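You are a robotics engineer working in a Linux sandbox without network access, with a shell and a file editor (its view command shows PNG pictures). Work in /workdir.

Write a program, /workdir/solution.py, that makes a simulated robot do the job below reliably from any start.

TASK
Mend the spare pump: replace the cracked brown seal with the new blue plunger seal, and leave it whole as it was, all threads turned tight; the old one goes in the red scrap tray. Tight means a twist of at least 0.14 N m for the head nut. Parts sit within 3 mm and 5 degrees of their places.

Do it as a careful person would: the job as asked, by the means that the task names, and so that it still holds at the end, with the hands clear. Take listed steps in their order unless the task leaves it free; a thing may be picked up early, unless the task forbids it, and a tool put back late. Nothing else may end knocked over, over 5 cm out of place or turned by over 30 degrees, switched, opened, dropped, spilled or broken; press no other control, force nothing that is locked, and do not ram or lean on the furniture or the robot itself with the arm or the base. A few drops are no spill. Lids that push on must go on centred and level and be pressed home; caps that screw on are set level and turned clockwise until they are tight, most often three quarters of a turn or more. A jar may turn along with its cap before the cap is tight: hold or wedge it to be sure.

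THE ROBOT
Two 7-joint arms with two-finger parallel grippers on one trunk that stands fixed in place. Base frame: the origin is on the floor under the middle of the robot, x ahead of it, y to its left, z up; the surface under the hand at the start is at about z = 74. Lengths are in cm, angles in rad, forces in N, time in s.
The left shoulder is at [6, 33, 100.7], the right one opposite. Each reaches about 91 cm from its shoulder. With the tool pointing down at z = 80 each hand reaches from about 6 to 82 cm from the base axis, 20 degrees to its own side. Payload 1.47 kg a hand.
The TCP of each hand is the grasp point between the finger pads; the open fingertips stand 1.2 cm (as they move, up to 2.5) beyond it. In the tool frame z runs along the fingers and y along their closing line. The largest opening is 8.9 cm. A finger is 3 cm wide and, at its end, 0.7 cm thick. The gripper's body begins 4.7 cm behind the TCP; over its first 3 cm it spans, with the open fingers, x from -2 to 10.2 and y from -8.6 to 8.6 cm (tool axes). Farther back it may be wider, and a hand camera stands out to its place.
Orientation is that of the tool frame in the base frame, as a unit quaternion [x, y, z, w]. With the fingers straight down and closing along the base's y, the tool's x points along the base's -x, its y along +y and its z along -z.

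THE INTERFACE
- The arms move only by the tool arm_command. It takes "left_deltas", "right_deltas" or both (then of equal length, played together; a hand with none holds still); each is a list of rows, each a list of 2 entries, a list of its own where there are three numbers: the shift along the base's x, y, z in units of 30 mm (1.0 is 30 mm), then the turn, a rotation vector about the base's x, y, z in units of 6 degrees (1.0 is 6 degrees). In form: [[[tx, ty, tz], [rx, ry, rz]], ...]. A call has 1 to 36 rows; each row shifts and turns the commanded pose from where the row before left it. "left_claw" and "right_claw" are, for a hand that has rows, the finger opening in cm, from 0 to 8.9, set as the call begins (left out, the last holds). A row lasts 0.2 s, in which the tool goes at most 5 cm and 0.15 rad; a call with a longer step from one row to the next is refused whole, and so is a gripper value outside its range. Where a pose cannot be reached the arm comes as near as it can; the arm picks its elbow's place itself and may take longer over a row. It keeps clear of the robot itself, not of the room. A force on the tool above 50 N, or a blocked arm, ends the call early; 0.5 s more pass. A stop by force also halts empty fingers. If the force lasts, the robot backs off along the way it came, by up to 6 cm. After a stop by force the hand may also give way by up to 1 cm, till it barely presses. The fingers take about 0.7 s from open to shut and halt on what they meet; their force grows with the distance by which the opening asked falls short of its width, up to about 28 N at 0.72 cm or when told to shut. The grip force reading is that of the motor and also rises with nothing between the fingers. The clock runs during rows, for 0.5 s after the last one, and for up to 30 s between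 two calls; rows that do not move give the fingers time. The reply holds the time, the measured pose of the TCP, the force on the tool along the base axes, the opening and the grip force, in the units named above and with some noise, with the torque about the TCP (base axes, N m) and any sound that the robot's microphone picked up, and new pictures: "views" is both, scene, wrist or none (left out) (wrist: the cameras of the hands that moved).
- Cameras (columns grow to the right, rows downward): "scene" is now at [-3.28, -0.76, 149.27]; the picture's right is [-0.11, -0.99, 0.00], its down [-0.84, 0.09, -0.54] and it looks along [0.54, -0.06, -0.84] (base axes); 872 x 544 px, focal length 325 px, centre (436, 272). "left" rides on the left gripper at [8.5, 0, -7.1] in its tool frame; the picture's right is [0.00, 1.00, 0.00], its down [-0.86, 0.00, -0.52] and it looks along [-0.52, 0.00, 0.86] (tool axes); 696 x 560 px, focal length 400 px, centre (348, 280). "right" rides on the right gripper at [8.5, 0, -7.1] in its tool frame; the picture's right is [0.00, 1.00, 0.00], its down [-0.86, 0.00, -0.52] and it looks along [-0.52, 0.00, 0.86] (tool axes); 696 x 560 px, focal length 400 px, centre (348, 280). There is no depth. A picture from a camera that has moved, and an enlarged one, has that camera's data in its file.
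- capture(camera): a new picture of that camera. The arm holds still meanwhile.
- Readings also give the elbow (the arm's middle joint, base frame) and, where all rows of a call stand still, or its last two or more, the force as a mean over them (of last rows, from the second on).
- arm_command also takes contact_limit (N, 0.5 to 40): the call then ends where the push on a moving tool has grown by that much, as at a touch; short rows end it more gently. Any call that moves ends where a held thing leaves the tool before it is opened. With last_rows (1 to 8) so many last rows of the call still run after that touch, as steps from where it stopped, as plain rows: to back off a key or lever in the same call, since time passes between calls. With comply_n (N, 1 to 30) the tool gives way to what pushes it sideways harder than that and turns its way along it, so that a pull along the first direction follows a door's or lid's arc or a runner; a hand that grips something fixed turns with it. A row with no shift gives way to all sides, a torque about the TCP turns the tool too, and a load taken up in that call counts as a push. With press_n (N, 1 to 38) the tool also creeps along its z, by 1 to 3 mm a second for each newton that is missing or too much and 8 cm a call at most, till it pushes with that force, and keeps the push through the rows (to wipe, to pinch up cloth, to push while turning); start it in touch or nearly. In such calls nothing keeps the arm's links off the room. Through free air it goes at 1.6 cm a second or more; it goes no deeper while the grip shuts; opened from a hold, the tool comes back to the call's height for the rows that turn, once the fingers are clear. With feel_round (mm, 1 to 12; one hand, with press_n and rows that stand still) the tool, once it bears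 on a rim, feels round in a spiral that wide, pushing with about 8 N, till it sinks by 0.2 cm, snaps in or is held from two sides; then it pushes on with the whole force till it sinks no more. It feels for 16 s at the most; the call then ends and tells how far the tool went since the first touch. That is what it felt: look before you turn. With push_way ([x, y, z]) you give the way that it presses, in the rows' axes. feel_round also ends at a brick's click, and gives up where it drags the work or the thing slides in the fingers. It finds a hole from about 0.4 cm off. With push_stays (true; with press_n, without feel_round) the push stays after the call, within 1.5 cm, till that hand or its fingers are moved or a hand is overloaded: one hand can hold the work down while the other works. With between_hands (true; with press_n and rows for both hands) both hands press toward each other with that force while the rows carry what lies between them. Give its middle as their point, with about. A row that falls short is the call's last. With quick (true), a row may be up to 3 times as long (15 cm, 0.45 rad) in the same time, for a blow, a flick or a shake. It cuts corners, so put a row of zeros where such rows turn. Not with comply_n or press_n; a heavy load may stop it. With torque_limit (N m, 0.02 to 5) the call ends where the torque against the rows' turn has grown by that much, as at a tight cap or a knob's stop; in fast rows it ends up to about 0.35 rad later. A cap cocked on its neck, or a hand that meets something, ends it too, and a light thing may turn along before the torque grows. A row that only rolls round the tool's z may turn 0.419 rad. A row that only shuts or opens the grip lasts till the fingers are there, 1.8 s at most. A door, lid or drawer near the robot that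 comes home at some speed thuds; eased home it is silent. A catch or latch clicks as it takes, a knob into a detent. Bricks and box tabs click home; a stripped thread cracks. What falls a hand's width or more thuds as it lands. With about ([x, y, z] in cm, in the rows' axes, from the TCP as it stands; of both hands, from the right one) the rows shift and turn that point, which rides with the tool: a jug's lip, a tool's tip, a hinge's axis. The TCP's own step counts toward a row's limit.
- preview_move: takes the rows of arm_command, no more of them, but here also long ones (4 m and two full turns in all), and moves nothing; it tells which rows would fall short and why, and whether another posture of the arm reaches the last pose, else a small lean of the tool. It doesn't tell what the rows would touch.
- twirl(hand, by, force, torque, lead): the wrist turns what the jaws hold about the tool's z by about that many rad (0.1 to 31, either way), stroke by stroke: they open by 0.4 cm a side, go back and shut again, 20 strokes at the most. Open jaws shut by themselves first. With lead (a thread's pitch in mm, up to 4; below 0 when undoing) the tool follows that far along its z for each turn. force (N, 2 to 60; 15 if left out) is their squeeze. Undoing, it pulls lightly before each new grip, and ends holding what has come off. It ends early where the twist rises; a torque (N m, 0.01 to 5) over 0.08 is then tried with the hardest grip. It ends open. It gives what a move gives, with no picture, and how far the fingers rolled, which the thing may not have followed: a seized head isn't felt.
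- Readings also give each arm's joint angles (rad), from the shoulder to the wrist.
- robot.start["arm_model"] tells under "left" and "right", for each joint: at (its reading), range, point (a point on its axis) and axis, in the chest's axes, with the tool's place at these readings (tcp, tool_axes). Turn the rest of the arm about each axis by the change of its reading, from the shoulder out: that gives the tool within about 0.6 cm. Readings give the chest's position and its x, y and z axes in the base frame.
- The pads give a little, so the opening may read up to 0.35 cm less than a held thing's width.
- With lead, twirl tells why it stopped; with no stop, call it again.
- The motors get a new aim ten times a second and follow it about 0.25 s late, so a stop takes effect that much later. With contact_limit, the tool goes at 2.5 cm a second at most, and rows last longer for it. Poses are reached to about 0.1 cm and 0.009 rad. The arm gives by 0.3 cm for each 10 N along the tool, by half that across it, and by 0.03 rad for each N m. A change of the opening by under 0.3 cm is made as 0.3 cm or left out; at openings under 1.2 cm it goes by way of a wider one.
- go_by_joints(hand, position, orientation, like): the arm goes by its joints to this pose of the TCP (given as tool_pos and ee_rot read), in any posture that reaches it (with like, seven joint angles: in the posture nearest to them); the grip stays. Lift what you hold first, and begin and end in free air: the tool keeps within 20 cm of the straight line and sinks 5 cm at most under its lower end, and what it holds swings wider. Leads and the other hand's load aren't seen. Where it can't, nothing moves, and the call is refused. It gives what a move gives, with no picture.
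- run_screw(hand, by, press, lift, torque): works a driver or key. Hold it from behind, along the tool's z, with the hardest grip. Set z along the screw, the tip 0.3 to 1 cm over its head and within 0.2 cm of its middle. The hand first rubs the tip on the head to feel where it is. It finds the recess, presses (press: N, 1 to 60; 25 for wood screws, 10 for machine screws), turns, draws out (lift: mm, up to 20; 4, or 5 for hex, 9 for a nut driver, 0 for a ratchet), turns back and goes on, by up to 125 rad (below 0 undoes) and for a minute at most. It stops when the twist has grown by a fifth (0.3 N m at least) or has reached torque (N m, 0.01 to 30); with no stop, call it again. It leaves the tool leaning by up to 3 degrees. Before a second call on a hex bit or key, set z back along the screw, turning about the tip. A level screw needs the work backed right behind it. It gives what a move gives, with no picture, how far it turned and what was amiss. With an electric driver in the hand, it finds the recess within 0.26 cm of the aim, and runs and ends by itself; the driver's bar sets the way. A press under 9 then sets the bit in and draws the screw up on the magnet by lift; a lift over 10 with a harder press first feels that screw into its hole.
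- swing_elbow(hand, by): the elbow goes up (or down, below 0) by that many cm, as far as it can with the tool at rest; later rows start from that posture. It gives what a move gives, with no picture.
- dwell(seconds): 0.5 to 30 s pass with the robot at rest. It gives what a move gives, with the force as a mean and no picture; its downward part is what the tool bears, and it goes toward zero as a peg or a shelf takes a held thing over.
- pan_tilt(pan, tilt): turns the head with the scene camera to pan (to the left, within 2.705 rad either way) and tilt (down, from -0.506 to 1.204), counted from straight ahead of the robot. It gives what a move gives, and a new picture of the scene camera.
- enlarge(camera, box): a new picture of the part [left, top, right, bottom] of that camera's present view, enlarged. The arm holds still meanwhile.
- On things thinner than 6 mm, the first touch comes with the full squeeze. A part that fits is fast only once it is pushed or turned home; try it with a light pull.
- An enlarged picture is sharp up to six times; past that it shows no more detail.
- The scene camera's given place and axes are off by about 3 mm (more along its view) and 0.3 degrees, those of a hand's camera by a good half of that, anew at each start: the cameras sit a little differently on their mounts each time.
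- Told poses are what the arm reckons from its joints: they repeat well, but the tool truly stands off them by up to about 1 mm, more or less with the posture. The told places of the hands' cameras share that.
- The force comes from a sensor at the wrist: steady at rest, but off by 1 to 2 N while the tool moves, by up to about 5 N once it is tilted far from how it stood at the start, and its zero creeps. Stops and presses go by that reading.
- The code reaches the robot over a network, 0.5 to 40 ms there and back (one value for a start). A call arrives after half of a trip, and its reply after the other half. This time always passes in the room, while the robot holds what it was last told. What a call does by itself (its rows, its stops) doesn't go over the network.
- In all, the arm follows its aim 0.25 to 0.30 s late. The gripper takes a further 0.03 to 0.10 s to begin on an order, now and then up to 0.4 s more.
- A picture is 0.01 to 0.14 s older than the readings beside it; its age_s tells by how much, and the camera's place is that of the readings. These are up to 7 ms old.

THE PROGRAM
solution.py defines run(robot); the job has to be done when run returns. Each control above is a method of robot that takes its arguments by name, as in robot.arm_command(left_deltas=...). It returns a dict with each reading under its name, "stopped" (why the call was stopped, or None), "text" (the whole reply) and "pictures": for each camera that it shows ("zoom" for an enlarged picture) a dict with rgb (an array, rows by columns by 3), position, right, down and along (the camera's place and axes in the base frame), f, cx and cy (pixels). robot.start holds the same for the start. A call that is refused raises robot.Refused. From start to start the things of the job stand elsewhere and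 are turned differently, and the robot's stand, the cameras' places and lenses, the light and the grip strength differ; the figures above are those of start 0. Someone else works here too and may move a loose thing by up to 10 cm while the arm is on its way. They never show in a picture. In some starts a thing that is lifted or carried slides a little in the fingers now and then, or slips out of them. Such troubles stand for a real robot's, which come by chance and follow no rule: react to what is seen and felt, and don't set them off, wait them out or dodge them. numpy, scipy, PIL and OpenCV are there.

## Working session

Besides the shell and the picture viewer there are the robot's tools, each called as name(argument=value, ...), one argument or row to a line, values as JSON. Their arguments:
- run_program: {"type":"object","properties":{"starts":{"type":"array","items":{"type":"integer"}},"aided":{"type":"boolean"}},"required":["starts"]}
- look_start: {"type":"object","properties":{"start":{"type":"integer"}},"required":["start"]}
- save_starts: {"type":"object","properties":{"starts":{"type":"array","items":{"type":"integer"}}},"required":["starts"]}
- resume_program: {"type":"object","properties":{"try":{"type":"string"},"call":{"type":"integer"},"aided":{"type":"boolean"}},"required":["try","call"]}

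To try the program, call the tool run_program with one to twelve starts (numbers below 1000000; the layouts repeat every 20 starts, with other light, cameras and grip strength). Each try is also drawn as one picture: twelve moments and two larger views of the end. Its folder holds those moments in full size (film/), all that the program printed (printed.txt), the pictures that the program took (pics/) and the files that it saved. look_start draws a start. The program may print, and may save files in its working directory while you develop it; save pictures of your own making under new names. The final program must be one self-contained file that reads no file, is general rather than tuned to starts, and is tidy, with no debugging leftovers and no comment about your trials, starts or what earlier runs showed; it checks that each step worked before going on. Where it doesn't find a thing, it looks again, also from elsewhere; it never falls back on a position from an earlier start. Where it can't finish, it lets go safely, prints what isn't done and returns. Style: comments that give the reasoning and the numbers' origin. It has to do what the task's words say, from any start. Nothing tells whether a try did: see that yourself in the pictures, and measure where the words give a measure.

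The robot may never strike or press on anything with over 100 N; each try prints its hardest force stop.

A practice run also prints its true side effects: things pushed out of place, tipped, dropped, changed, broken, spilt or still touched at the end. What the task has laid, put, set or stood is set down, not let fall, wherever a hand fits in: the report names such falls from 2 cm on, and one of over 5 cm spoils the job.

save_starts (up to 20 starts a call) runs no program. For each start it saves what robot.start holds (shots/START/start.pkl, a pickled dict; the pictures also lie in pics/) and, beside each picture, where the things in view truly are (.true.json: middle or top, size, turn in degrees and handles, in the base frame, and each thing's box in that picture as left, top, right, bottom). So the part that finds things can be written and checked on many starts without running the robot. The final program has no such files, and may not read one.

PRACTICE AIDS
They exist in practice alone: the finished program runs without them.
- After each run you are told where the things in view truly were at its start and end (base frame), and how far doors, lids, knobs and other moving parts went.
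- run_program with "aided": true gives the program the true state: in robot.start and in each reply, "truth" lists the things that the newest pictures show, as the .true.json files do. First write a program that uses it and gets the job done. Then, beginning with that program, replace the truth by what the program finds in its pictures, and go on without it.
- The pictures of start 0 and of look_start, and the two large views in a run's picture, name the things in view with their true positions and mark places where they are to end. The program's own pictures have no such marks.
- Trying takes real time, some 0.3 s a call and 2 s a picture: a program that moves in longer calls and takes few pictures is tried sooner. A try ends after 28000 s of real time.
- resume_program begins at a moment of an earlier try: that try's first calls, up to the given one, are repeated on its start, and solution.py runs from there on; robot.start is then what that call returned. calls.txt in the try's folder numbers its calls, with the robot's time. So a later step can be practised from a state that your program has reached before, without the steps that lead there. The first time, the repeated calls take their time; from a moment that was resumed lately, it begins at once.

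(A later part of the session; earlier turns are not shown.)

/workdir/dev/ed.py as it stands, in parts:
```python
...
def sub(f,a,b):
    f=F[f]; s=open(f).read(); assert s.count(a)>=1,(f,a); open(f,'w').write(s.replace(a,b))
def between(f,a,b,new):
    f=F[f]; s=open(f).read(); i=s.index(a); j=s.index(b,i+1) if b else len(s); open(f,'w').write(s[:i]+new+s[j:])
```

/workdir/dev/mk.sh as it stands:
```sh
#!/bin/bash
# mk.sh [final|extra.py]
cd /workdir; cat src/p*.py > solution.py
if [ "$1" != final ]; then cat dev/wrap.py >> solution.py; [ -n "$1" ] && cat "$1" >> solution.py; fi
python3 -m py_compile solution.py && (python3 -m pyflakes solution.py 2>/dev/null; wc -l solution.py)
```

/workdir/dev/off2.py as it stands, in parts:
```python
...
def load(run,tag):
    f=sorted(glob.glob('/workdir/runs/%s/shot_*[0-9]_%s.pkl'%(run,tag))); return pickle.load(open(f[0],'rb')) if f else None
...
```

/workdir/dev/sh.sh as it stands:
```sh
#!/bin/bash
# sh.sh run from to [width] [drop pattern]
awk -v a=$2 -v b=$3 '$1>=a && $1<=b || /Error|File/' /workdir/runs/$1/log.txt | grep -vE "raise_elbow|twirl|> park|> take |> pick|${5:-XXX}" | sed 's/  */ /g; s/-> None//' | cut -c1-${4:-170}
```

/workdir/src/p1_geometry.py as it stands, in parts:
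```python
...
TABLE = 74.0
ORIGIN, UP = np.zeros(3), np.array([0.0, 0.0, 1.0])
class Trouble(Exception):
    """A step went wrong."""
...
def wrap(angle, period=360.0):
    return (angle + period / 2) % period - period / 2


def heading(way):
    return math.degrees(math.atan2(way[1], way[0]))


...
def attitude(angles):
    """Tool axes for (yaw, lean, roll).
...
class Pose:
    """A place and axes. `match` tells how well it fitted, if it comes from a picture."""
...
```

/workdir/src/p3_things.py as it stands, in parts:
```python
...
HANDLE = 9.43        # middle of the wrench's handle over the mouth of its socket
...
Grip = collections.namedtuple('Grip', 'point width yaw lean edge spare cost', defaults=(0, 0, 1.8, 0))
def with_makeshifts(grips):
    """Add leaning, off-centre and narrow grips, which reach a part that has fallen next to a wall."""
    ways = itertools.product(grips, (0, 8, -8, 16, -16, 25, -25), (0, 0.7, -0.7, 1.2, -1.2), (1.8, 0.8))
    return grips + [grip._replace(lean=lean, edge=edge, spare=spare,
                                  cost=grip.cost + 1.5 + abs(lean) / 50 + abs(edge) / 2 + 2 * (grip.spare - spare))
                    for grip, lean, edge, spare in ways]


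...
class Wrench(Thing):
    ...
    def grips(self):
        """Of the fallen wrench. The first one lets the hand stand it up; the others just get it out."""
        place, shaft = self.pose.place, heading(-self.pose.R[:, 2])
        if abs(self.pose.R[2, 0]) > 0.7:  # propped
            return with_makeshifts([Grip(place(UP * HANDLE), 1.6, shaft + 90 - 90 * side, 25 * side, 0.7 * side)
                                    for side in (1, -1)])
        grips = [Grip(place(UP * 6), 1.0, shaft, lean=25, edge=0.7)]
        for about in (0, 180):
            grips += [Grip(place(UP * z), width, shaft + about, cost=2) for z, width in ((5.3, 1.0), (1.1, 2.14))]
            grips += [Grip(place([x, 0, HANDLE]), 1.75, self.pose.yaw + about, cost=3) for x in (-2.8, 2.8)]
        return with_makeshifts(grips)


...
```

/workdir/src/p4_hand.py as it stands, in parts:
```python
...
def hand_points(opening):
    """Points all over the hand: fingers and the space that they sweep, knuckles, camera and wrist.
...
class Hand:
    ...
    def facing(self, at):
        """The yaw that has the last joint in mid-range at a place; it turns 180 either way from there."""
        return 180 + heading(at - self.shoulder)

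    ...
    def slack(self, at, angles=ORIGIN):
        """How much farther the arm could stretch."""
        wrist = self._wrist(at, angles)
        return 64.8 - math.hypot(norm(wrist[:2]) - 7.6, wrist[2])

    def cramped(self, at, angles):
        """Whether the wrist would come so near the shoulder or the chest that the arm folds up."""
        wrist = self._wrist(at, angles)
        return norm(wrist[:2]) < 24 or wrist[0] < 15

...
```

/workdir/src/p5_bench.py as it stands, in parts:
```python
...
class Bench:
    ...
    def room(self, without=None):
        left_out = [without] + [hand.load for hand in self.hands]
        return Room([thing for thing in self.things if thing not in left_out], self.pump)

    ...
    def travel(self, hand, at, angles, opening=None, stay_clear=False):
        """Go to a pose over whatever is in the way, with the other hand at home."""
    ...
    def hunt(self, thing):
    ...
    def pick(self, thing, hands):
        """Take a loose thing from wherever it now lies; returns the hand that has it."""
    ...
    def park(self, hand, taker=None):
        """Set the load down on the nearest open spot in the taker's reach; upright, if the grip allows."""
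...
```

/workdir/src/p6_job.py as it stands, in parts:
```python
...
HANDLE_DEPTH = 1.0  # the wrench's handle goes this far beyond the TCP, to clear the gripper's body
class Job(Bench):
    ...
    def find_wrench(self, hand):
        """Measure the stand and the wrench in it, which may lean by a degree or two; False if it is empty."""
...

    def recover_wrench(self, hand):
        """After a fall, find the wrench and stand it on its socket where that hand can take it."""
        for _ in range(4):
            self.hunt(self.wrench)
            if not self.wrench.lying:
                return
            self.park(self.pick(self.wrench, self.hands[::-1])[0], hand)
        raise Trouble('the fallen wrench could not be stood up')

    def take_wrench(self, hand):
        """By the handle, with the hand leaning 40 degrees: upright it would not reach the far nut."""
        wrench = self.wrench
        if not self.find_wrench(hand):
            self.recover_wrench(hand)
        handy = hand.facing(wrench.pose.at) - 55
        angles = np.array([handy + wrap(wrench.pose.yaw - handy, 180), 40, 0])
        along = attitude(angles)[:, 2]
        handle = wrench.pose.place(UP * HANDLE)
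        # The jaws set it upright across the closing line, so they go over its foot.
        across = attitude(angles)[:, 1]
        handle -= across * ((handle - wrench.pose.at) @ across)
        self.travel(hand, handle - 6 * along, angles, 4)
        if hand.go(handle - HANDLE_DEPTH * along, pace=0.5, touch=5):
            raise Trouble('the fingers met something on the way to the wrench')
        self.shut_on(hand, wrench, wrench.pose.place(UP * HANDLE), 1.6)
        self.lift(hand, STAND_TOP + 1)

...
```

View /workdir/runs/073_start416/film.png

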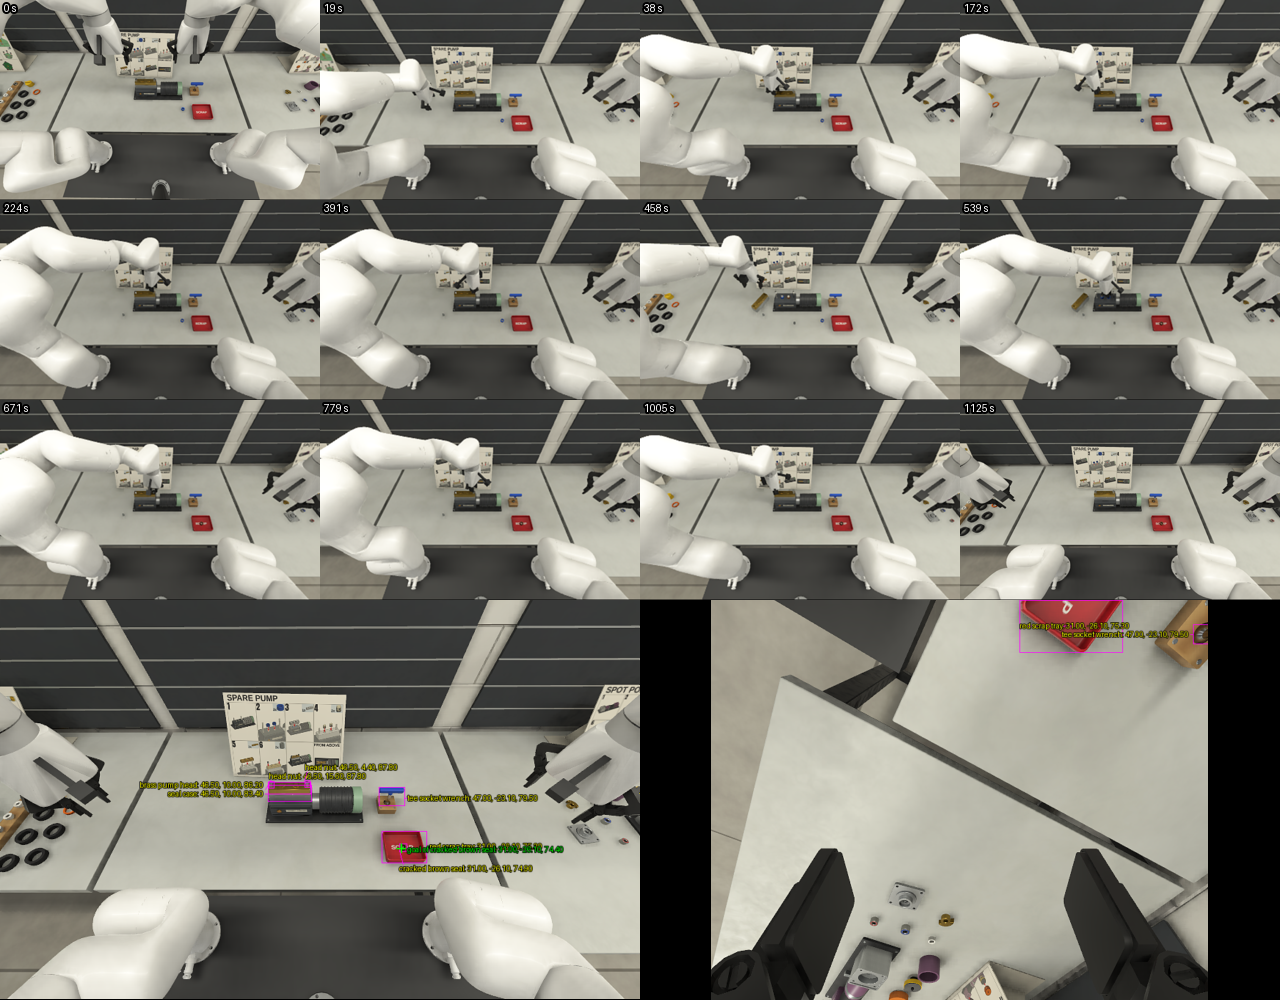

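```bash
cd /workdir && dev/sh.sh 073_start416 770 900 170 | tail -40; echo; dev/sh.sh 073_start410 540 1345 150 TOUCH | grep -v "^ *[0-9]* \. " | tail -60
```

```text
 779 nut_on 1 -> P[46.47 4.35 86.98] y15.8 t0.0 m0.93 
 779 == step 10 call 251
 779 > replace_nut 0
 779 best_grip nut (L R) -> (L ([37.56 24.92 74.69] 1.31 76.03 0 0 1.80 0.00) [37.56 24.92 76.64] [76.03 0. 0. ]) 
 783 see v29 nut -> True P[37.54 24.85 74. ] y46.2 t0.0 m0.89
 783 best_grip nut (L R) -> (L ([37.54 24.85 74.8 ] 1.31 76.15 0 0 1.80 0.00) [37.54 24.85 76.75] [76.15 0. 0. ]) 
 788 . L to [37.54 24.85 76.75] is [37.56 24.86 76.72] [76.1 -0. 0. ] F [-0.1 0.5 0. ] tw 0.00 
 789 shut_on L nut [37.54 24.85 74.8 ] 1.31  hold P[ 0.01 -0. 2.73] y-150.1 t0.1 m0.89 open 1.28
 790 . L to [37.54 24.85 78.24] is [37.59 24.88 78.29] [76.1 -0. 0. ] F [-0.1 0.3 -0.5] tw -0.01 
 793 STOP arm_command stopped in row 8 (left hand): the held thing left the tool; the commanded pose is now the measured one
 793 SOUND ['heard: thud']
 793 !! replace_nut Dropped('a head nut slipped out of the fingers')
 793 > regroup a head nut slipped out of the fingers
 793 > replace_nut 0
 793 > hunt nut
 799 see v30 nut 60 -> True P[54.3 10.61 74.66] y6.6 t90.0 m0.84
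 799 > confirm nut
 806 see v31 nut -> False P[54.3 10.61 74.66] y6.6 t90.0 m0.84
 806 see v30 nut 60 -> True P[42.13 20.33 74. ] y39.5 t0.0 m0.82
 806 > confirm nut
 815 see v32 nut -> True P[42.04 20.36 74. ] y38.8 t0.0 m0.74
 815 best_grip nut (L R) -> (L ([42.04 20.36 74.8 ] 1.31 68.77 -16 0.70 1.80 2.17) [42.54 21.64 77.07] [ 68.77 -16. 0. ]) 
 821 see v33 nut -> True P[42.06 20.38 74. ] y36.8 t0.0 m0.77
 821 best_grip nut (L R) -> (L ([42.06 20.38 74.8 ] 1.31 66.84 -16 0.70 1.80 2.17) [42.6 21.65 77.07] [ 66.84 -16. 0. ]) 
 829 . L to [42.6 21.65 77.07] is [42.61 21.68 77.17] [ 66.8 -15.9 -0. ] F [-0.1 0. -0.1] tw 0.00 
 830 shut_on L nut [42.06 20.38 74.8 ] 1.31  hold P[0.49 0. 3.44] y-148.9 t15.9 m0.77 open 1.28
 832 . L to [42.6 21.65 78.58] is [42.53 21.66 78.69] [ 66.9 -15.9 -0. ] F [-0.2 0.2 -0.5] tw 0.00 
 832 > set_down L [37.51 24.91 74. ] [ 75.61 -15.93 0. ]
 840 . L to [37.86 26.28 76.57] is [37.85 26.28 77.14] [ 75.7 -16. 0. ] F [-0.3 0.3 0. ] tw 0.02 TOUCH
 842 best_grip nut (L R) -> (L ([37.5 24.9 74.78] 1.31 75.62 0 0 1.80 0.00) [37.5 24.9 76.72] [75.62 0. 0. ]) 
 845 see v34 nut -> True P[37.47 24.86 74. ] y46.2 t0.0 m0.73
 845 best_grip nut (L R) -> (L ([37.47 24.86 74.8 ] 1.31 76.24 0 0 1.80 0.00) [37.47 24.86 76.75] [76.24 0. 0. ]) 
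 850 . L to [37.47 24.86 76.75] is [37.46 24.81 76.69] [76.2 0. -0. ] F [0. 0.4 0. ] tw 0.00 
 851 shut_on L nut [37.47 24.86 74.8 ] 1.31  hold P[-0.05 0. 2.7 ] y-150.2 t0.1 m0.73 open 1.28
 852 . L to [37.47 24.85 78.24] is [37.44 24.82 78.16] [76.1 0. -0. ] F [-0.2 0.2 -0.1] tw 0.00 
 857 check_hold L  hold P[-0.05 0. 2.7 ] y-150.2 t0.1 m0.73 open 1.28
 857 > ease_down L P[46.48 15.55 87.75] y30.2 t0.1 m0.00 0.55 0.07
 858 . L to [46.46 15.51 91.8 ] is [46.43 15.51 91.79] [60. 0. 0.] F [-0.3 0. -0.3] tw 0.00 
 862 . L to [46.45 15.51 90.2 ] is [46.44 15.5 90.43] [60.1 0. 0. ] F [0. 0.6 0.2] tw 0.00 TOUCH

 541 check_hold L  hold P[ 0.03 -0. 3.14] y0.0 t0.0 m0.80 open 4.21
 541 > ease_down L P[46.52 14.94 81.8 ] y-89.9 t0.0 m0.00 6.50 0.08
 567 stack_on_pump -> P[46.62 14.84 81.91] y-90.1 t0.7 m0.92 
 567 == step 9 call 196
 567 > replace_nut 1
 567 best_grip nut (L R) -> (L ([31.53 11.9 74.93] 1.31 110.67 0 0 1.80 0.00) [31.53 11.9 76.75] [110.67 0. 0. ]) 
 572 see v23 nut -> True P[31.53 11.97 74. ] y20.5 t0.0 m0.96
 572 best_grip nut (L R) -> (L ([31.53 11.97 74.8 ] 1.31 110.45 0 0 1.80 0.00) [31.53 11.97 76.75] [110.45 0. 0. ]) 
 578 shut_on L nut [31.53 11.97 74.8 ] 1.31  hold P[ 0. -0. 2.72] y-89.8 t0.1 m0.96 open 1.33
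 582 STOP arm_command stopped in row 3 (left hand): the held thing left the tool; the commanded pose is now the measured one
 582 !! replace_nut Dropped('a head nut slipped out of the fingers')
 582 > regroup a head nut slipped out of the fingers
 582 > replace_nut 1
 582 > hunt nut
 589 see v24 nut 60 -> True P[33.56 10.09 74.66] y150.8 t90.0 m0.93
 589 > confirm nut
 599 see v25 nut -> True P[33.53 10.1 74.66] y130.6 t90.0 m0.90
 599 best_grip nut (L R) -> (L ([33.3 10.87 74.66] 1.31 106.72 0 -0.70 1.80 0) [33.5 10.2 76.75] [106.72 0. 0. ]) 
 603 see v26 nut -> True P[33.57 10.08 74.66] y106.2 t90.0 m0.79
 603 best_grip nut (L R) -> (L ([33.33 10.84 74.66] 1.31 106.97 0 -0.70 1.80 0) [33.54 10.17 76.75] [106.97 0. 0. ]) 
 609 shut_on L nut [33.33 10.84 74.66] 1.31  hold P[0.11 0. 2.06] y26.9 t89.8 m0.79 open 1.48
 611 > set_down L [28.53 8.91 74. ] [ 73.09 -65. 0. ]
 622 best_grip nut (L R) -> (L ([28.57 8.96 75.11] 1.31 103.02 0 0 1.80 0.00) [28.57 8.96 76.88] [103.02 0. 0. ]) 
 628 see v27 nut -> True P[28.65 9.69 74. ] y15.3 t0.0 m0.98
 628 best_grip nut (L R) -> (L ([28.65 9.69 74.8 ] 1.31 105.26 0 0 1.80 0.00) [28.65 9.69 76.75] [105.26 0. 0. ]) 
 634 shut_on L nut [28.65 9.69 74.8 ] 1.31  hold P[ 0.05 -0. 2.81] y-90.1 t0.4 m0.98 open 1.33
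 640 check_hold L  hold P[ 0.05 -0. 2.81] y-90.1 t0.4 m0.98 open 1.33
 640 > ease_down L P[46.57 9.42 87.75] y-29.8 t0.4 m0.00 0.55 0.07
 808 nut_on 1 -> P[46.52 9.36 87.14] y16.4 t0.0 m0.91 
 808 == step 10 call 273
 808 > replace_nut 0
 808 best_grip nut (L R) -> (L ([37.57 29.93 74.85] 1.31 84.73 0 0 1.80 0.00) [37.57 29.93 76.75] [84.73 0. 0. ]) 
 812 see v30 nut -> True P[37.55 30.01 74. ] y-5.3 t0.0 m0.95
 812 best_grip nut (L R) -> (L ([37.55 30.01 74.8 ] 1.31 84.71 0 0 1.80 0.00) [37.55 30.01 76.75] [84.71 0. 0. ]) 
 818 shut_on L nut [37.55 30.01 74.8 ] 1.31  hold P[-0.07 0. 2.84] y-90.0 t0.2 m0.95 open 1.29
 824 check_hold L  hold P[-0.07 0. 2.84] y-90.0 t0.2 m0.95 open 1.29
 824 > ease_down L P[46.57 20.64 87.75] y-29.9 t0.2 m0.00 0.55 0.07
 991 nut_on 0 -> P[46.52 20.57 87.1 ] y16.0 t0.0 m0.89 
 991 == step 11 call 303
 991 > tighten 1
 991 > take_wrench R
 1000 find_wrench R -> True P[ 46.98 -18.06 74. ] y89.7 t0.0 m0.94 P[ 46.98 -18.06 74.35] y89.9 t0.5 m0.00
 1011 shut_on R wrench [ 47.05 -18.02 83.78] 1.60  hold P[6.18 0. 8.16] y-180.0 t40.3 m0.00 open 1.60
 1013 > dock R nut 16.43 60 0 1.60
 1020 measure_wrench R v34  hold P[ 6.04 -0. 8.73] y-179.9 t37.6 m0.85 open 1.60
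 1022 > ease_down R P[46.43 9.28 87. ] y77.0 t0.0 m0.00 1.60 0.05
 1038 == step 12 call 337
 1038 > tighten 0
 1038 > dock R nut 15.99 60 0 1.60
 1041 measure_wrench R v35  hold P[ 6. -0. 8.76] y-179.6 t37.3 m0.82 open 1.60
 1044 > ease_down R P[46.46 20.49 87. ] y75.9 t0.0 m0.00 1.60 0.05
 1063 == step 13 call 359
 1063 > return_wrench
 1063 > dock R stand 89.70 180 0.35 2.40
 1070 measure_wrench R v36  hold P[ 5.97 -0.05 8.81] y-179.2 t36.9 m0.76 open 1.60
 1072 > ease_down R P[ 46.9 -18.1 74.35] y89.8 t0.0 m0.00 2.40 0.05
 1339 find_wrench R -> True P[ 46.97 -18.03 74. ] y89.9 t0.0 m0.95 P[ 46.97 -18.03 74.35] y89.6 t0.5 m0.00
 1345 END cpu 40
```

```bash
cd /workdir && cp -r src dev/src_073 && cat dev/drop.py && cat dev/drop.py > /tmp/x2.py; echo "DROP.update(nut=0.5,brown=0.6,blue=0.6,wrench=0.3); SEED=8" >> /tmp/x2.py; dev/mk.sh /tmp/x2.py
```

```text
# practice drops: open the fingers somewhere along a carry
import random
DROP = dict(nut=0.6, brown=0.7, blue=0.7, wrench=0.0, case=0.0); MAXD = dict(nut=3, brown=1, blue=1, wrench=1, case=1); SPAN = dict(nut=30, brown=40, blue=40, wrench=90, case=30)
_S = dict(load=None, left=None, rng=None, n={})
_f1 = Hand.follow
def _fd(self, points, angles, **k):
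    if _S['rng'] is None: _S['rng'] = random.Random(float(np.asarray(self.robot.start['pictures'].get('scene', {'position': [0]})['position']).sum()) + globals().get('SEED', 0))
    if self.load is None:
        if _S['load'] and _S['load'][0] is self: _S['load'] = None
        return _f1(self, points, angles, **k)
    key = _fmt(self.load)
    if _S['load'] != (self, self.load):
        _S['load'] = (self, self.load)
        _S['left'] = _S['rng'].uniform(3, SPAN[key]) if _S['rng'].random() < DROP[key] and _S['n'].get(key, 0) < MAXD[key] else None
    if _S['left'] is not None and 'tip' not in k:
        P, A = np.vstack([self.aim, points]), np.vstack([self.angles, angles])
        d = np.cumsum([0, *norm(np.diff(P, axis=0), axis=1) + 1e-6])
        if d[-1] > _S['left'] and not (k.get('touch') and P[-1, 2] < P[0, 2]):
            n = np.searchsorted(d, _S['left']); cut = lambda X: np.vstack([X[1:n], [np.interp(_S['left'], d, c) for c in X.T]])
            _f1(self, cut(P), cut(A), **k)
            _S['left'] = None; _S['n'][key] = _S['n'].get(key, 0) + 1
            log('@@ DROP', key, 'pump-local', _D['job'].pump.pose.local(self.held.at))
            self.claw(self.opening + 1.0); self.rest(); self.claw(self.load.squeeze)
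            raise Dropped(f'{self.load.name} was let go')
        _S['left'] = max(_S['left'] - d[-1], 0.5)
    return _f1(self, points, angles, **k)
Hand.follow = _fd
1951 solution.py
```

run_program(
  starts=[522,523,524,526,530,533,536,539],
)

```text
start 522: the program ran to its end; ended at 1117 s after 397 calls; force stops 0; side effects: none; picture: runs/074_start522/film.png
truly, at the start (base frame, cm): blue plunger seal middle [42.0, -14.3, 74.5], turned -37.0 degrees; seal case middle [56.5, 10.0, 83.4], turned -90.0 degrees; brass pump head middle [56.5, 10.0, 86.2], turned -90.0 degrees; head nut middle [56.5, 15.6, 87.8], turned -90.0 degrees; head nut middle [56.5, 4.4, 87.8], turned -90.0 degrees; red scrap tray top [41.8, 7.3, 74.4], turned 47.0 degrees; tee socket wrench middle [57.0, -23.0, 79.5], turned -90.0 degrees; red scrap tray middle [41.8, 7.3, 75.3], turned 47.0 degrees
truly, at the end (base frame, cm): seal case middle [56.5, 10.0, 83.4], turned -90.0 degrees; brass pump head middle [56.5, 10.0, 86.2], turned -90.0 degrees; head nut middle [56.5, 15.6, 87.8], turned -119.0 degrees; head nut middle [56.5, 4.4, 87.8], turned -172.0 degrees; cracked brown seal middle [41.9, 7.3, 74.9], turned -88.0 degrees; red scrap tray top [41.8, 7.3, 74.4], turned 47.0 degrees
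The pump is mended.

start 523: the program ran to its end; ended at 1750 s after 876 calls; force stops 0; side effects: none; picture: runs/074_start523/film.png
truly, at the start (base frame, cm): blue plunger seal middle [50.8, 8.1, 74.5], turned 165.0 degrees; seal case middle [61.5, 15.0, 83.4], turned -90.0 degrees; brass pump head middle [61.5, 15.0, 86.2], turned -90.0 degrees; head nut middle [61.5, 20.6, 87.8], turned -90.0 degrees; head nut middle [61.5, 9.4, 87.8], turned -90.0 degrees; red scrap tray top [46.0, -21.0, 74.4], turned -90.0 degrees; tee socket wrench middle [62.0, -18.0, 79.5], turned -90.0 degrees; red scrap tray middle [46.0, -21.0, 75.3], turned -90.0 degrees
truly, at the end (base frame, cm): seal case middle [61.5, 15.0, 83.4], turned -90.0 degrees; brass pump head middle [61.5, 15.0, 86.2], turned -90.0 degrees; head nut middle [49.5, 24.0, 74.8], turned -12.0 degrees; head nut middle [9.6, 12.7, 5.2], turned -50.0 degrees; cracked brown seal middle [46.0, -21.0, 74.9], turned -58.0 degrees; red scrap tray top [46.0, -21.0, 74.4], turned -90.0 degrees
Stopped, as a head nut is nowhere to be seen. Not done: running the first nut down, running the second nut down, tightening the first nut, tightening the second nut, putting the wrench back.

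start 524: the program ran to its end; ended at 1281 s after 548 calls; force stops 0; side effects: none; picture: runs/074_start524/film.png
truly, at the start (base frame, cm): blue plunger seal middle [22.3, -8.7, 74.5], turned -116.0 degrees; seal case middle [46.5, 5.0, 83.4], turned -90.0 degrees; brass pump head middle [46.5, 5.0, 86.2], turned -90.0 degrees; head nut middle [46.5, 10.6, 87.8], turned -90.0 degrees; head nut middle [46.5, -0.6, 87.8], turned -90.0 degrees; red scrap tray top [34.2, -26.2, 74.4], turned 150.0 degrees; tee socket wrench middle [47.0, -28.0, 79.5], turned -90.0 degrees; red scrap tray middle [34.2, -26.2, 75.3], turned 150.0 degrees
truly, at the end (base frame, cm): seal case middle [46.5, 5.1, 83.4], turned -90.0 degrees; brass pump head middle [46.5, 5.1, 86.2], turned -90.0 degrees; head nut middle [46.5, 10.6, 87.8], turned -116.0 degrees; head nut middle [46.5, -0.6, 87.8], turned -52.0 degrees; cracked brown seal middle [34.2, -26.2, 74.9], turned -76.0 degrees; red scrap tray top [34.2, -26.2, 74.4], turned 150.0 degrees; tee socket wrench middle [47.0, -28.1, 79.5], turned 90.0 degrees; red scrap tray middle [34.2, -26.2, 75.3], turned 150.0 degrees
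The pump is mended.

start 526: the program ran to its end; ended at 1191 s after 449 calls; force stops 0; side effects: none; picture: runs/074_start526/film.png
truly, at the start (base frame, cm): blue plunger seal middle [40.1, -15.2, 74.5], turned 161.0 degrees; seal case middle [51.5, 5.0, 83.4], turned -90.0 degrees; brass pump head middle [51.5, 5.0, 86.2], turned -90.0 degrees; head nut middle [51.5, 10.6, 87.8], turned -90.0 degrees; head nut middle [51.5, -0.6, 87.8], turned -90.0 degrees; red scrap tray top [36.0, -31.0, 74.4], turned -90.0 degrees; tee socket wrench middle [52.0, -28.0, 79.5], turned -90.0 degrees
truly, at the end (base frame, cm): seal case middle [51.5, 5.0, 83.4], turned -90.0 degrees; brass pump head middle [51.5, 5.0, 86.2], turned -90.0 degrees; head nut middle [51.5, 10.6, 87.8], turned -117.0 degrees; head nut middle [51.5, -0.6, 87.8], turned -111.0 degrees; cracked brown seal middle [36.3, -31.1, 74.9], turned -49.0 degrees; red scrap tray top [36.0, -31.0, 74.4], turned -90.0 degrees; red scrap tray middle [36.0, -31.0, 75.3], turned -90.0 degrees; tee socket wrench middle [52.0, -28.1, 79.5], turned -90.0 degrees
The pump is mended.

start 530: the program ran to its end; ended at 1360 s after 565 calls; force stops 0; side effects: none; picture: runs/074_start530/film.png
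truly, at the start (base frame, cm): blue plunger seal middle [33.9, 3.3, 74.5], turned -145.0 degrees; seal case middle [46.5, 15.0, 83.4], turned -90.0 degrees; brass pump head middle [46.5, 15.0, 86.2], turned -90.0 degrees; head nut middle [46.5, 20.6, 87.8], turned -90.0 degrees; head nut middle [46.5, 9.4, 87.8], turned -90.0 degrees; red scrap tray top [29.2, -13.2, 74.4], turned 33.0 degrees; tee socket wrench middle [47.0, -18.0, 79.5], turned -90.0 degrees; red scrap tray middle [29.2, -13.2, 75.3], turned 33.0 degrees; pump leaflet middle [69.3, 5.9, 87.3], turned -107.0 degrees
truly, at the end (base frame, cm): seal case middle [46.5, 15.0, 83.4], turned -90.0 degrees; brass pump head middle [46.5, 15.0, 86.2], turned -90.0 degrees; head nut middle [46.5, 20.6, 87.8], turned -111.0 degrees; head nut middle [46.5, 9.4, 87.8], turned -173.0 degrees; cracked brown seal middle [29.1, -13.1, 74.9], turned -87.0 degrees; red scrap tray top [29.2, -13.2, 74.4], turned 33.0 degrees; tee socket wrench middle [47.0, -18.1, 79.5], turned 90.0 degrees
The pump is mended.

start 533: the program ran to its end; ended at 1316 s after 549 calls; force stops 0; side effects: none; picture: runs/074_start533/film.png
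truly, at the start (base frame, cm): blue plunger seal middle [38.1, 4.9, 74.5], turned -115.0 degrees; seal case middle [51.5, 10.0, 83.4], turned -90.0 degrees; brass pump head middle [51.5, 10.0, 86.2], turned -90.0 degrees; head nut middle [51.5, 15.6, 87.8], turned -90.0 degrees; head nut middle [51.5, 4.4, 87.8], turned -90.0 degrees; red scrap tray top [33.2, -16.1, 74.4], turned -109.0 degrees; tee socket wrench middle [52.0, -23.0, 79.5], turned -90.0 degrees; red scrap tray middle [33.2, -16.1, 75.3], turned -109.0 degrees; pump leaflet middle [71.4, 1.1, 87.3], turned -88.0 degrees
truly, at the end (base frame, cm): seal case middle [51.5, 10.0, 83.4], turned -90.0 degrees; brass pump head middle [51.5, 10.0, 86.2], turned -90.0 degrees; head nut middle [51.5, 15.6, 87.8], turned -163.0 degrees; head nut middle [51.5, 4.4, 87.8], turned -160.0 degrees; cracked brown seal middle [33.2, -16.1, 74.9], turned 161.0 degrees; red scrap tray top [33.2, -16.1, 74.4], turned -109.0 degrees
Stopped, as the right hand cannot get there. Not done: tightening the first nut, tightening the second nut, putting the wrench back.

start 536: the program ran to its end; ended at 1897 s after 1051 calls; force stops 0; side effects: pump nut2 is still touched; picture: runs/074_start536/film.png
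truly, at the start (base frame, cm): blue plunger seal middle [33.3, -14.2, 74.5], turned -14.0 degrees; seal case middle [46.5, 10.0, 83.4], turned -90.0 degrees; brass pump head middle [46.5, 10.0, 86.2], turned -90.0 degrees; head nut middle [46.5, 15.6, 87.8], turned -90.0 degrees; head nut middle [46.5, 4.4, 87.8], turned -90.0 degrees; red scrap tray top [31.0, -26.0, 74.4], turned -90.0 degrees; tee socket wrench middle [47.0, -23.0, 79.5], turned -90.0 degrees; pump leaflet middle [70.1, 12.6, 87.3], turned -92.0 degrees; red scrap tray middle [31.0, -26.0, 75.3], turned -90.0 degrees
truly, at the end (base frame, cm): seal case middle [46.5, 10.0, 83.4], turned -90.0 degrees; brass pump head middle [46.5, 10.0, 86.2], turned -90.0 degrees; head nut middle [37.5, 24.9, 74.8], turned -65.0 degrees; head nut middle [2.8, 5.2, 74.8], turned -83.0 degrees; cracked brown seal middle [31.0, -26.0, 74.9], turned -90.0 degrees; red scrap tray top [31.0, -26.0, 74.4], turned -90.0 degrees; red scrap tray middle [31.0, -26.0, 75.3], turned -90.0 degrees; tee socket wrench middle [47.0, -23.0, 79.5], turned -90.0 degrees
Stopped, as a head nut is nowhere to be seen. Not done: running the first nut down, running the second nut down, tightening the first nut, tightening the second nut, putting the wrench back.

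start 539: the program ran to its end; ended at 1283 s after 538 calls; force stops 0; side effects: none; picture: runs/074_start539/film.png
truly, at the start (base frame, cm): blue plunger seal middle [35.6, -4.0, 74.5], turned -109.0 degrees; seal case middle [46.5, 15.0, 83.4], turned -90.0 degrees; brass pump head middle [46.5, 15.0, 86.2], turned -90.0 degrees; head nut middle [46.5, 20.6, 87.8], turned -90.0 degrees; head nut middle [46.5, 9.4, 87.8], turned -90.0 degrees; red scrap tray top [31.2, -16.6, 74.4], turned 12.0 degrees; tee socket wrench middle [47.0, -18.0, 79.5], turned -90.0 degrees; pump leaflet middle [70.1, 1.5, 87.3], turned -84.0 degrees; red scrap tray middle [31.2, -16.6, 75.3], turned 12.0 degrees
truly, at the end (base frame, cm): seal case middle [46.5, 15.0, 83.4], turned -90.0 degrees; brass pump head middle [46.5, 15.1, 86.2], turned -90.0 degrees; head nut middle [46.5, 20.6, 87.8], turned -115.0 degrees; head nut middle [46.5, 9.4, 87.8], turned -171.0 degrees; cracked brown seal middle [31.3, -16.5, 74.9], turned -80.0 degrees; red scrap tray top [31.2, -16.6, 74.4], turned 12.0 degrees; tee socket wrench middle [47.0, -18.1, 79.5], turned -90.0 degrees
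The pump is mended.
```

```bash
cd /workdir; for r in 523 536 533; do echo == $r; grep -E '@@|!!|SOUND|PREVIEW' runs/074_start$r/log.txt | sed 's/  */ /g' | cut -c1-150 | head -22; done
```

```text
== 523
 400 @@ DROP nut pump-local [ 0.02 -14.99 2.15]
 403 !! set_down Dropped('a head nut was let go')
 519 @@ DROP brown pump-local [ 8.62 -13.59 6.58]
 522 !! scrap_old_seal Dropped('the brown seal was let go')
 691 @@ DROP nut pump-local [ 4.66 -6.85 12.32]
 692 SOUND ['heard: thud']
 694 !! replace_nut Dropped('a head nut was let go')
 725 @@ DROP nut pump-local [ 5.14 -6.77 12.27]
 726 SOUND ['heard: thud']
 727 SOUND ['heard: thud']
 728 !! replace_nut Dropped('a head nut was let go')
 934 !! hunt Trouble('a head nut is nowhere to be seen')
 1140 !! hunt Trouble('a head nut is nowhere to be seen')
 1335 !! hunt Trouble('a head nut is nowhere to be seen')
 1553 !! hunt Trouble('a head nut is nowhere to be seen')
 1742 !! hunt Trouble('a head nut is nowhere to be seen')
== 536
 210 @@ DROP nut pump-local [-13.24 -7.24 3.19]
 214 !! set_down Dropped('a head nut was let go')
 435 @@ DROP nut pump-local [ 5.99 -14.86 3.11]
 438 !! set_down Dropped('a head nut was let go')
 559 @@ DROP blue pump-local [ 15.6 -13.1 3.28]
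 562 !! slip_over_plunger Dropped('the blue seal was let go')
 681 @@ DROP nut pump-local [ 5.58 -0.18 15.89]
 682 SOUND ['heard: thud']
 684 !! replace_nut Dropped('a head nut was let go')
 871 !! hunt Trouble('a head nut is nowhere to be seen')
 1079 !! hunt Trouble('a head nut is nowhere to be seen')
 1195 PREVIEW right hand would fall short: row 24, 25, 26, 27, 28, 29 (row 24: the arm would meet the robot's body; short by 0.5 cm and 0.07 rad; anot
 1196 PREVIEW right hand would fall short: row 24, 25, 26, 27, 28, 29 (row 24: the arm would meet the robot's body; short by 0.4 cm and 0.052 rad; ano
 1197 PREVIEW right hand would fall short: row 24, 25, 26, 27, 28, 29 (row 24: the arm would meet the robot's body; short by 0.7 cm and 0.087 rad; ano
 1198 PREVIEW right hand would fall short: row 24, 25, 26, 27, 28, 29 (row 24: the arm would meet the robot's body; short by 0.7 cm and 0.087 rad; ano
 1278 !! hunt Trouble('a head nut is nowhere to be seen')
 1387 PREVIEW right hand would fall short: row 24, 25, 26, 27, 28, 29 (row 24: the arm would meet the robot's body; short by 0.9 cm and 0.105 rad; ano
 1388 PREVIEW right hand would fall short: row 24, 25, 26, 27, 28, 29 (row 24: the arm would meet the robot's body; short by 1.1 cm and 0.122 rad; ano
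 1389 PREVIEW right hand would fall short: row 24, 25, 26, 27, 28, 29 (row 24: the arm would meet the robot's body; short by 0.7 cm and 0.087 rad; ano
 1390 PREVIEW right hand would fall short: row 24, 25, 26, 27, 28, 29 (row 24: the arm would meet the robot's body; short by 0.7 cm and 0.087 rad; ano
 1468 !! hunt Trouble('a head nut is nowhere to be seen')
 1683 !! hunt Trouble('a head nut is nowhere to be seen')
== 533
 211 @@ DROP nut pump-local [-8.26 -9.48 8.48]
 214 !! set_down Dropped('a head nut was let go')
 456 @@ DROP nut pump-local [ 11.29 -13.45 3.21]
 459 !! set_down Dropped('a head nut was let go')
 547 @@ DROP brown pump-local [ 2.05 -3.8 13.6 ]
 548 SOUND ['heard: thud']
 550 !! scrap_old_seal Dropped('the brown seal was let go')
 606 @@ DROP blue pump-local [ 3.5 -6.37 11.84]
 607 SOUND ['heard: thud']
 609 !! slip_over_plunger Dropped('the blue seal was let go')
 1154 @@ DROP wrench pump-local [ 6.61 -5.12 10.74]
 1155 SOUND ['heard: thud']
 1157 !! dock Dropped('the tee wrench was let go')
 1178 PREVIEW right hand would fall short: row 5, 6, 7 (row 5: the arm is stretched; short by 1.0 cm and 0.087 rad; no clear posture reaches the last 
 1179 PREVIEW right hand would fall short: row 5, 6, 7 (row 5: the arm is stretched; short by 1.0 cm and 0.087 rad; no clear posture reaches the last 
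 1184 PREVIEW right hand would fall short: row 20, 21, 22 (row 20: the arm is stretched; short by 1.0 cm and 0.017 rad; no clear posture reaches the l
 1185 PREVIEW right hand would fall short: row 20, 21, 22 (row 20: the arm is stretched; short by 1.0 cm and 0.017 rad; no clear posture reaches the l
 1185 !! take_wrench Stuck('the right hand cannot get there')
 1203 PREVIEW right hand would fall short: row 5, 6, 7 (row 5: the arm is stretched; short by 0.7 cm and 0.122 rad; no clear posture reaches the last 
 1204 PREVIEW right hand would fall short: row 5, 6, 7 (row 5: the arm is stretched; short by 0.7 cm and 0.122 rad; no clear posture reaches the last 
 1210 PREVIEW right hand would fall short: row 21, 22 (row 21: the arm is stretched; short by 3.1 cm and 0.052 rad; no clear posture reaches the last 
 1210 PREVIEW right hand would fall short: row 21, 22 (row 21: the arm is stretched; short by 3.1 cm and 0.052 rad; no clear posture reaches the last 
```

```bash
cd /workdir && dev/sh.sh 074_start533 1150 1215 200 | tail -28; echo; dev/sh.sh 074_start536 676 760 170 | head -24
```

```text
 1186 unwind  
 1186 Q after [-0.29 -0.86 -0.15 2.33 -0.12 1.67 -2.49]
 1186 Q before [-0.3 -0.87 -0.14 2.33 -0.11 1.67 -2.5 ]
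 1187 unwind  
 1187 Q after [-0.26 -0.87 -0.17 2.33 -0.13 1.67 -2.47]
 1187 > tighten 1
 1187 > take_wrench R
 1193 find_wrench R -> False P[ 51.99 -22.96 74. ] y89.9 t0.0 m0.96 P[47.04 8.96 74. ] y66.2 t0.0 m0.57
 1193 > recover_wrench R
 1193 > hunt wrench
 1199 see v51 wrench 60 -> True P[46.88 8.35 74. ] y68.6 t0.0 m0.57
 1203 PREVIEW right hand would fall short: row 5, 6, 7 (row 5: the arm is stretched; short by 0.7 cm and 0.122 rad; no clear posture reaches the last pose from here)
 1204 PREVIEW right hand would fall short: row 5, 6, 7 (row 5: the arm is stretched; short by 0.7 cm and 0.122 rad; no clear posture reaches the last pose from here)
 1204 Q before [ 0.34 0.48 0.58 1.56 -0.28 1.19 0.18]
 1210 unwind  
 1210 Q after [-0.3 -0.86 -0.14 2.33 -0.11 1.67 -2.5 ]
 1210 PREVIEW right hand would fall short: row 21, 22 (row 21: the arm is stretched; short by 3.1 cm and 0.052 rad; no clear posture reaches the last pose from here; it does with the tool turned by [0
 1210 PREVIEW right hand would fall short: row 21, 22 (row 21: the arm is stretched; short by 3.1 cm and 0.052 rad; no clear posture reaches the last pose from here; it does with the tool turned by [0
 1210 !! take_wrench Stuck('the right hand cannot get there')
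 1210 > regroup the right hand cannot get there
 1210 Q before [-0.29 -0.86 -0.15 2.33 -0.12 1.67 -2.49]
 1211 unwind  
 1211 Q after [-0.24 -0.87 -0.17 2.33 -0.13 1.68 -2.46]
 1211 Q before [-0.3 -0.86 -0.14 2.33 -0.11 1.67 -2.5 ]
 1212 unwind  
 1212 Q after [-0.26 -0.87 -0.16 2.33 -0.13 1.67 -2.47]
 1212 > tighten 1
 1212 > take_wrench R

 676 . L to [31.44 3.92 78.25] is [31.43 3.86 78.25] [122. -0.1 -0. ] F [0.9 0.4 0. ] tw 0.00 
 681 @@ DROP nut pump-local [ 5.58 -0.18 15.89]
 682 SOUND ['heard: thud']
 684 !! replace_nut Dropped('a head nut was let go')
 684 > regroup a head nut was let go
 684 > replace_nut 1
 690 nut_on 1  
 690 > hunt nut
 696 see v37 nut 60 -> True P[60.86 6.18 74.66] y1.8 t90.0 m0.54
 696 > confirm nut
 701 see v38 nut -> False P[60.86 6.18 74.66] y1.8 t90.0 m0.54
 701 see v37 nut 60 -> True P[48.84 15.17 82.46] y-10.7 t90.0 m0.46
 701 > confirm nut
 708 see v39 nut -> False P[48.84 15.17 82.46] y-10.7 t90.0 m0.46
 708 see v37 nut 60 -> False P[46.26 4.36 88.3 ] y-28.7 t0.0 m0.00
 716 see v41 nut 60 -> True P[45.88 3.97 88.96] y70.9 t90.0 m0.57
 716 > confirm nut
 724 see v42 nut -> False P[45.88 3.97 88.96] y70.9 t90.0 m0.57
 724 see v41 nut 60 -> True P[37.73 25.81 74. ] y-2.8 t0.0 m0.85
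 724 > confirm nut
 741 see v43 nut -> False P[37.73 25.81 74. ] y-2.8 t0.0 m0.85
 741 see v41 nut 60 -> True P[43.58 3.48 82.46] y88.6 t90.0 m0.69
 741 > confirm nut
 750 see v44 nut -> False P[43.58 3.48 82.46] y88.6 t90.0 m0.69
```

View /workdir/runs/074_start536/film.png

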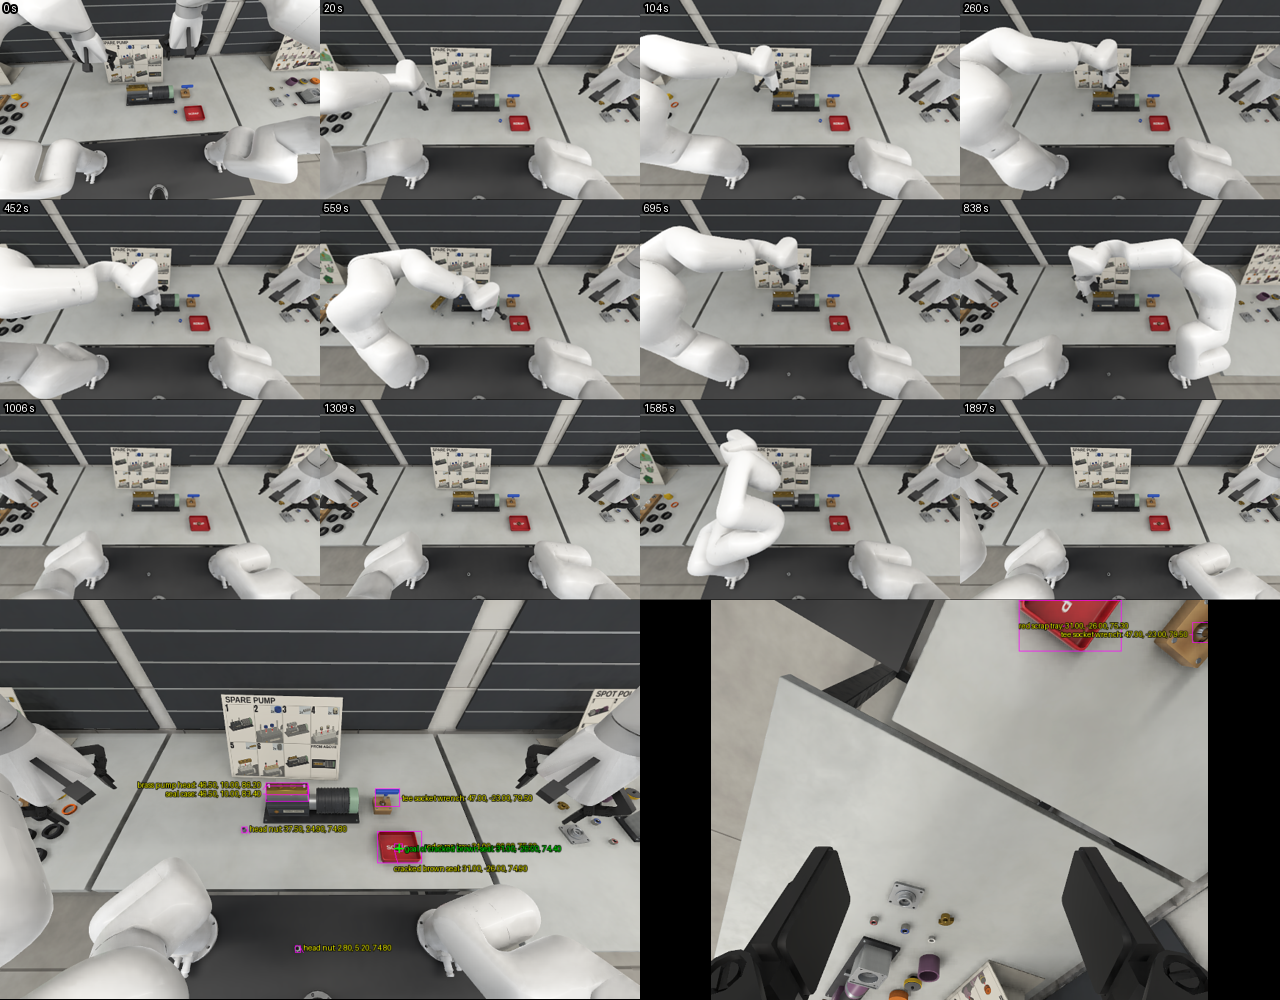

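```bash
cd /workdir && python3 - <<'E'
import pickle,cv2,numpy as np
ims=[]
for n in (51,):
    p=pickle.load(open('runs/074_start533/v%03d.pkl'%n,'rb'))
    ims.append(cv2.imdecode(p['rgb'],1)[:,:,::-1])
cv2.imwrite('/tmp/a.png',np.hstack(ims))
E
grep -E "== step 11|> hunt wrench" runs/074_start533/log.txt | head -3; grep -n " 115[0-9]\.\| 116[0-9]\." runs/074_start533/calls.txt | head -20 | cut -c1-120; cat dev/midres.py
```

```text
 1124  == step 11 call 408
 1163     > hunt wrench
 1193     > hunt wrench
426:426 1153.7 s arm_command
427:427 1154.6 s arm_command
428:428 1155.7 s dwell
429:429 1156.6 s arm_command
430:430 1158.0 s arm_command
431:431 1158.2 s preview_move
432:432 1162.1 s arm_command
433:433 1163.1 s dwell
434:434 1163.1 s capture
435:435 1164.5 s preview_move
436:436 1167.3 s arm_command
437:437 1168.3 s dwell
438:438 1168.3 s capture

# resume in the middle of a step: things from the checkpoint, hands from the readings
_j2 = Job.__init__
def _j3(self, robot):
    _j2(self, robot)
    for h in self.hands: h.aim, h.angles = h.tool.at, angles_of(h.tool.R, h._wrist_yaw())
    after(self)
Job.__init__ = _j3
```

View /tmp/a.png

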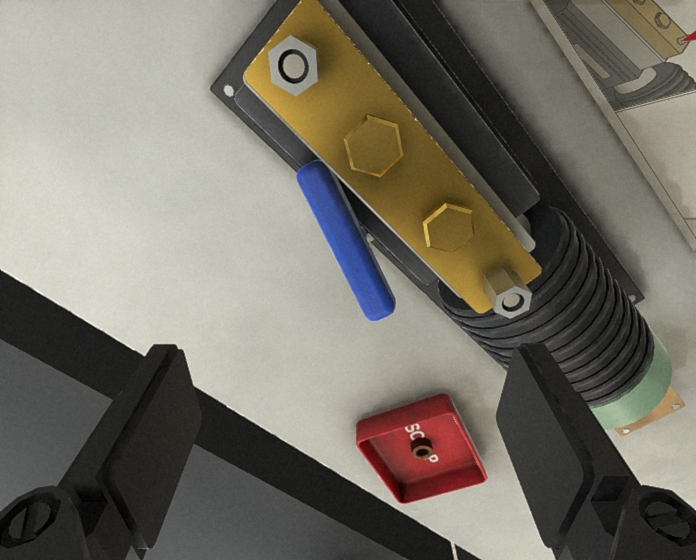

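```bash
cd /workdir && cat dev/ed.py | head -20; python3 - <<'E'
exec(open('dev/ed.py').read())
sub('t','''        """Of the fallen wrench. The first one lets the hand stand it up; the others just get it out."""
        place, shaft = self.pose.place, heading(-self.pose.R[:, 2])
''','''        """After a fall. The first one lets the hand stand it up; the others just get it out."""
        place, shaft = self.pose.place, heading(-self.pose.R[:, 2])
        if not self.lying:
            return with_makeshifts([Grip(place([x, 0, HANDLE]), 1.6, self.pose.yaw + about, cost=abs(x) / 2)
                                    for x in (0, -2.8, 2.8) for about in (0, 180)])
''')
between('j','    def recover_wrench(self, hand):','        self.travel(hand, handle - 6 * along, angles, 4)','''    def wrench_grip(self, hand):
        """The TCP and angles that take it by the handle. Without the lean the far nut is out of reach."""
        pose = self.wrench.pose
        handy = hand.facing(pose.at) - 55
        angles = np.array([handy + wrap(pose.yaw - handy, 180), 40, 0])
        _, across, along = attitude(angles).T
        handle = pose.place(UP * HANDLE)
        # The jaws set it upright across the closing line, so they go over its foot.
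        return handle - across * ((handle - pose.at) @ across) - HANDLE_DEPTH * along, angles

    def recover_wrench(self, hand):
        """After a fall, find the wrench and stand it on its socket where that hand can take it."""
        for _ in range(4):
            self.hunt(self.wrench)
            if not self.wrench.lying:
                at, angles = self.wrench_grip(hand)
                gap = self.room(self.wrench).gap(Pose(at, attitude(angles)).place(hand_points(4)), TABLE)
                if gap > 1 and hand.slack(at + UP * 4, angles) > 1 and not hand.cramped(at + UP * 4, angles):
                    return
            self.park(self.pick(self.wrench, self.hands[::-1])[0], hand)
        raise Trouble('the fallen wrench could not be stood up')

    def take_wrench(self, hand):
        wrench = self.wrench
        if not self.find_wrench(hand):
            self.recover_wrench(hand)
        at, angles = self.wrench_grip(hand)
''')
E
sed -n '/def wrench_grip/,/def measure_wrench/p' src/p6_job.py | tail -22
```

```text
F={k:'/workdir/src/'+v for k,v in dict(g='p1_geometry.py',v='p2_vision.py',t='p3_things.py',h='p4_hand.py',b='p5_bench.py',j='p6_job.py').items()}; F['w']='/workdir/dev/wrap.py'
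def sub(f,a,b):
    f=F[f]; s=open(f).read(); assert s.count(a)>=1,(f,a); open(f,'w').write(s.replace(a,b))
def between(f,a,b,new):
    f=F[f]; s=open(f).read(); i=s.index(a); j=s.index(b,i+1) if b else len(s); open(f,'w').write(s[:i]+new+s[j:])
        for _ in range(4):
            self.hunt(self.wrench)
            if not self.wrench.lying:
                at, angles = self.wrench_grip(hand)
                gap = self.room(self.wrench).gap(Pose(at, attitude(angles)).place(hand_points(4)), TABLE)
                if gap > 1 and hand.slack(at + UP * 4, angles) > 1 and not hand.cramped(at + UP * 4, angles):
                    return
            self.park(self.pick(self.wrench, self.hands[::-1])[0], hand)
        raise Trouble('the fallen wrench could not be stood up')

    def take_wrench(self, hand):
        wrench = self.wrench
        if not self.find_wrench(hand):
            self.recover_wrench(hand)
        at, angles = self.wrench_grip(hand)
        self.travel(hand, handle - 6 * along, angles, 4)
        if hand.go(handle - HANDLE_DEPTH * along, pace=0.5, touch=5):
            raise Trouble('the fingers met something on the way to the wrench')
        self.shut_on(hand, wrench, wrench.pose.place(UP * HANDLE), 1.6)
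        self.lift(hand, STAND_TOP + 1)

    def measure_wrench(self, hand, view):
```

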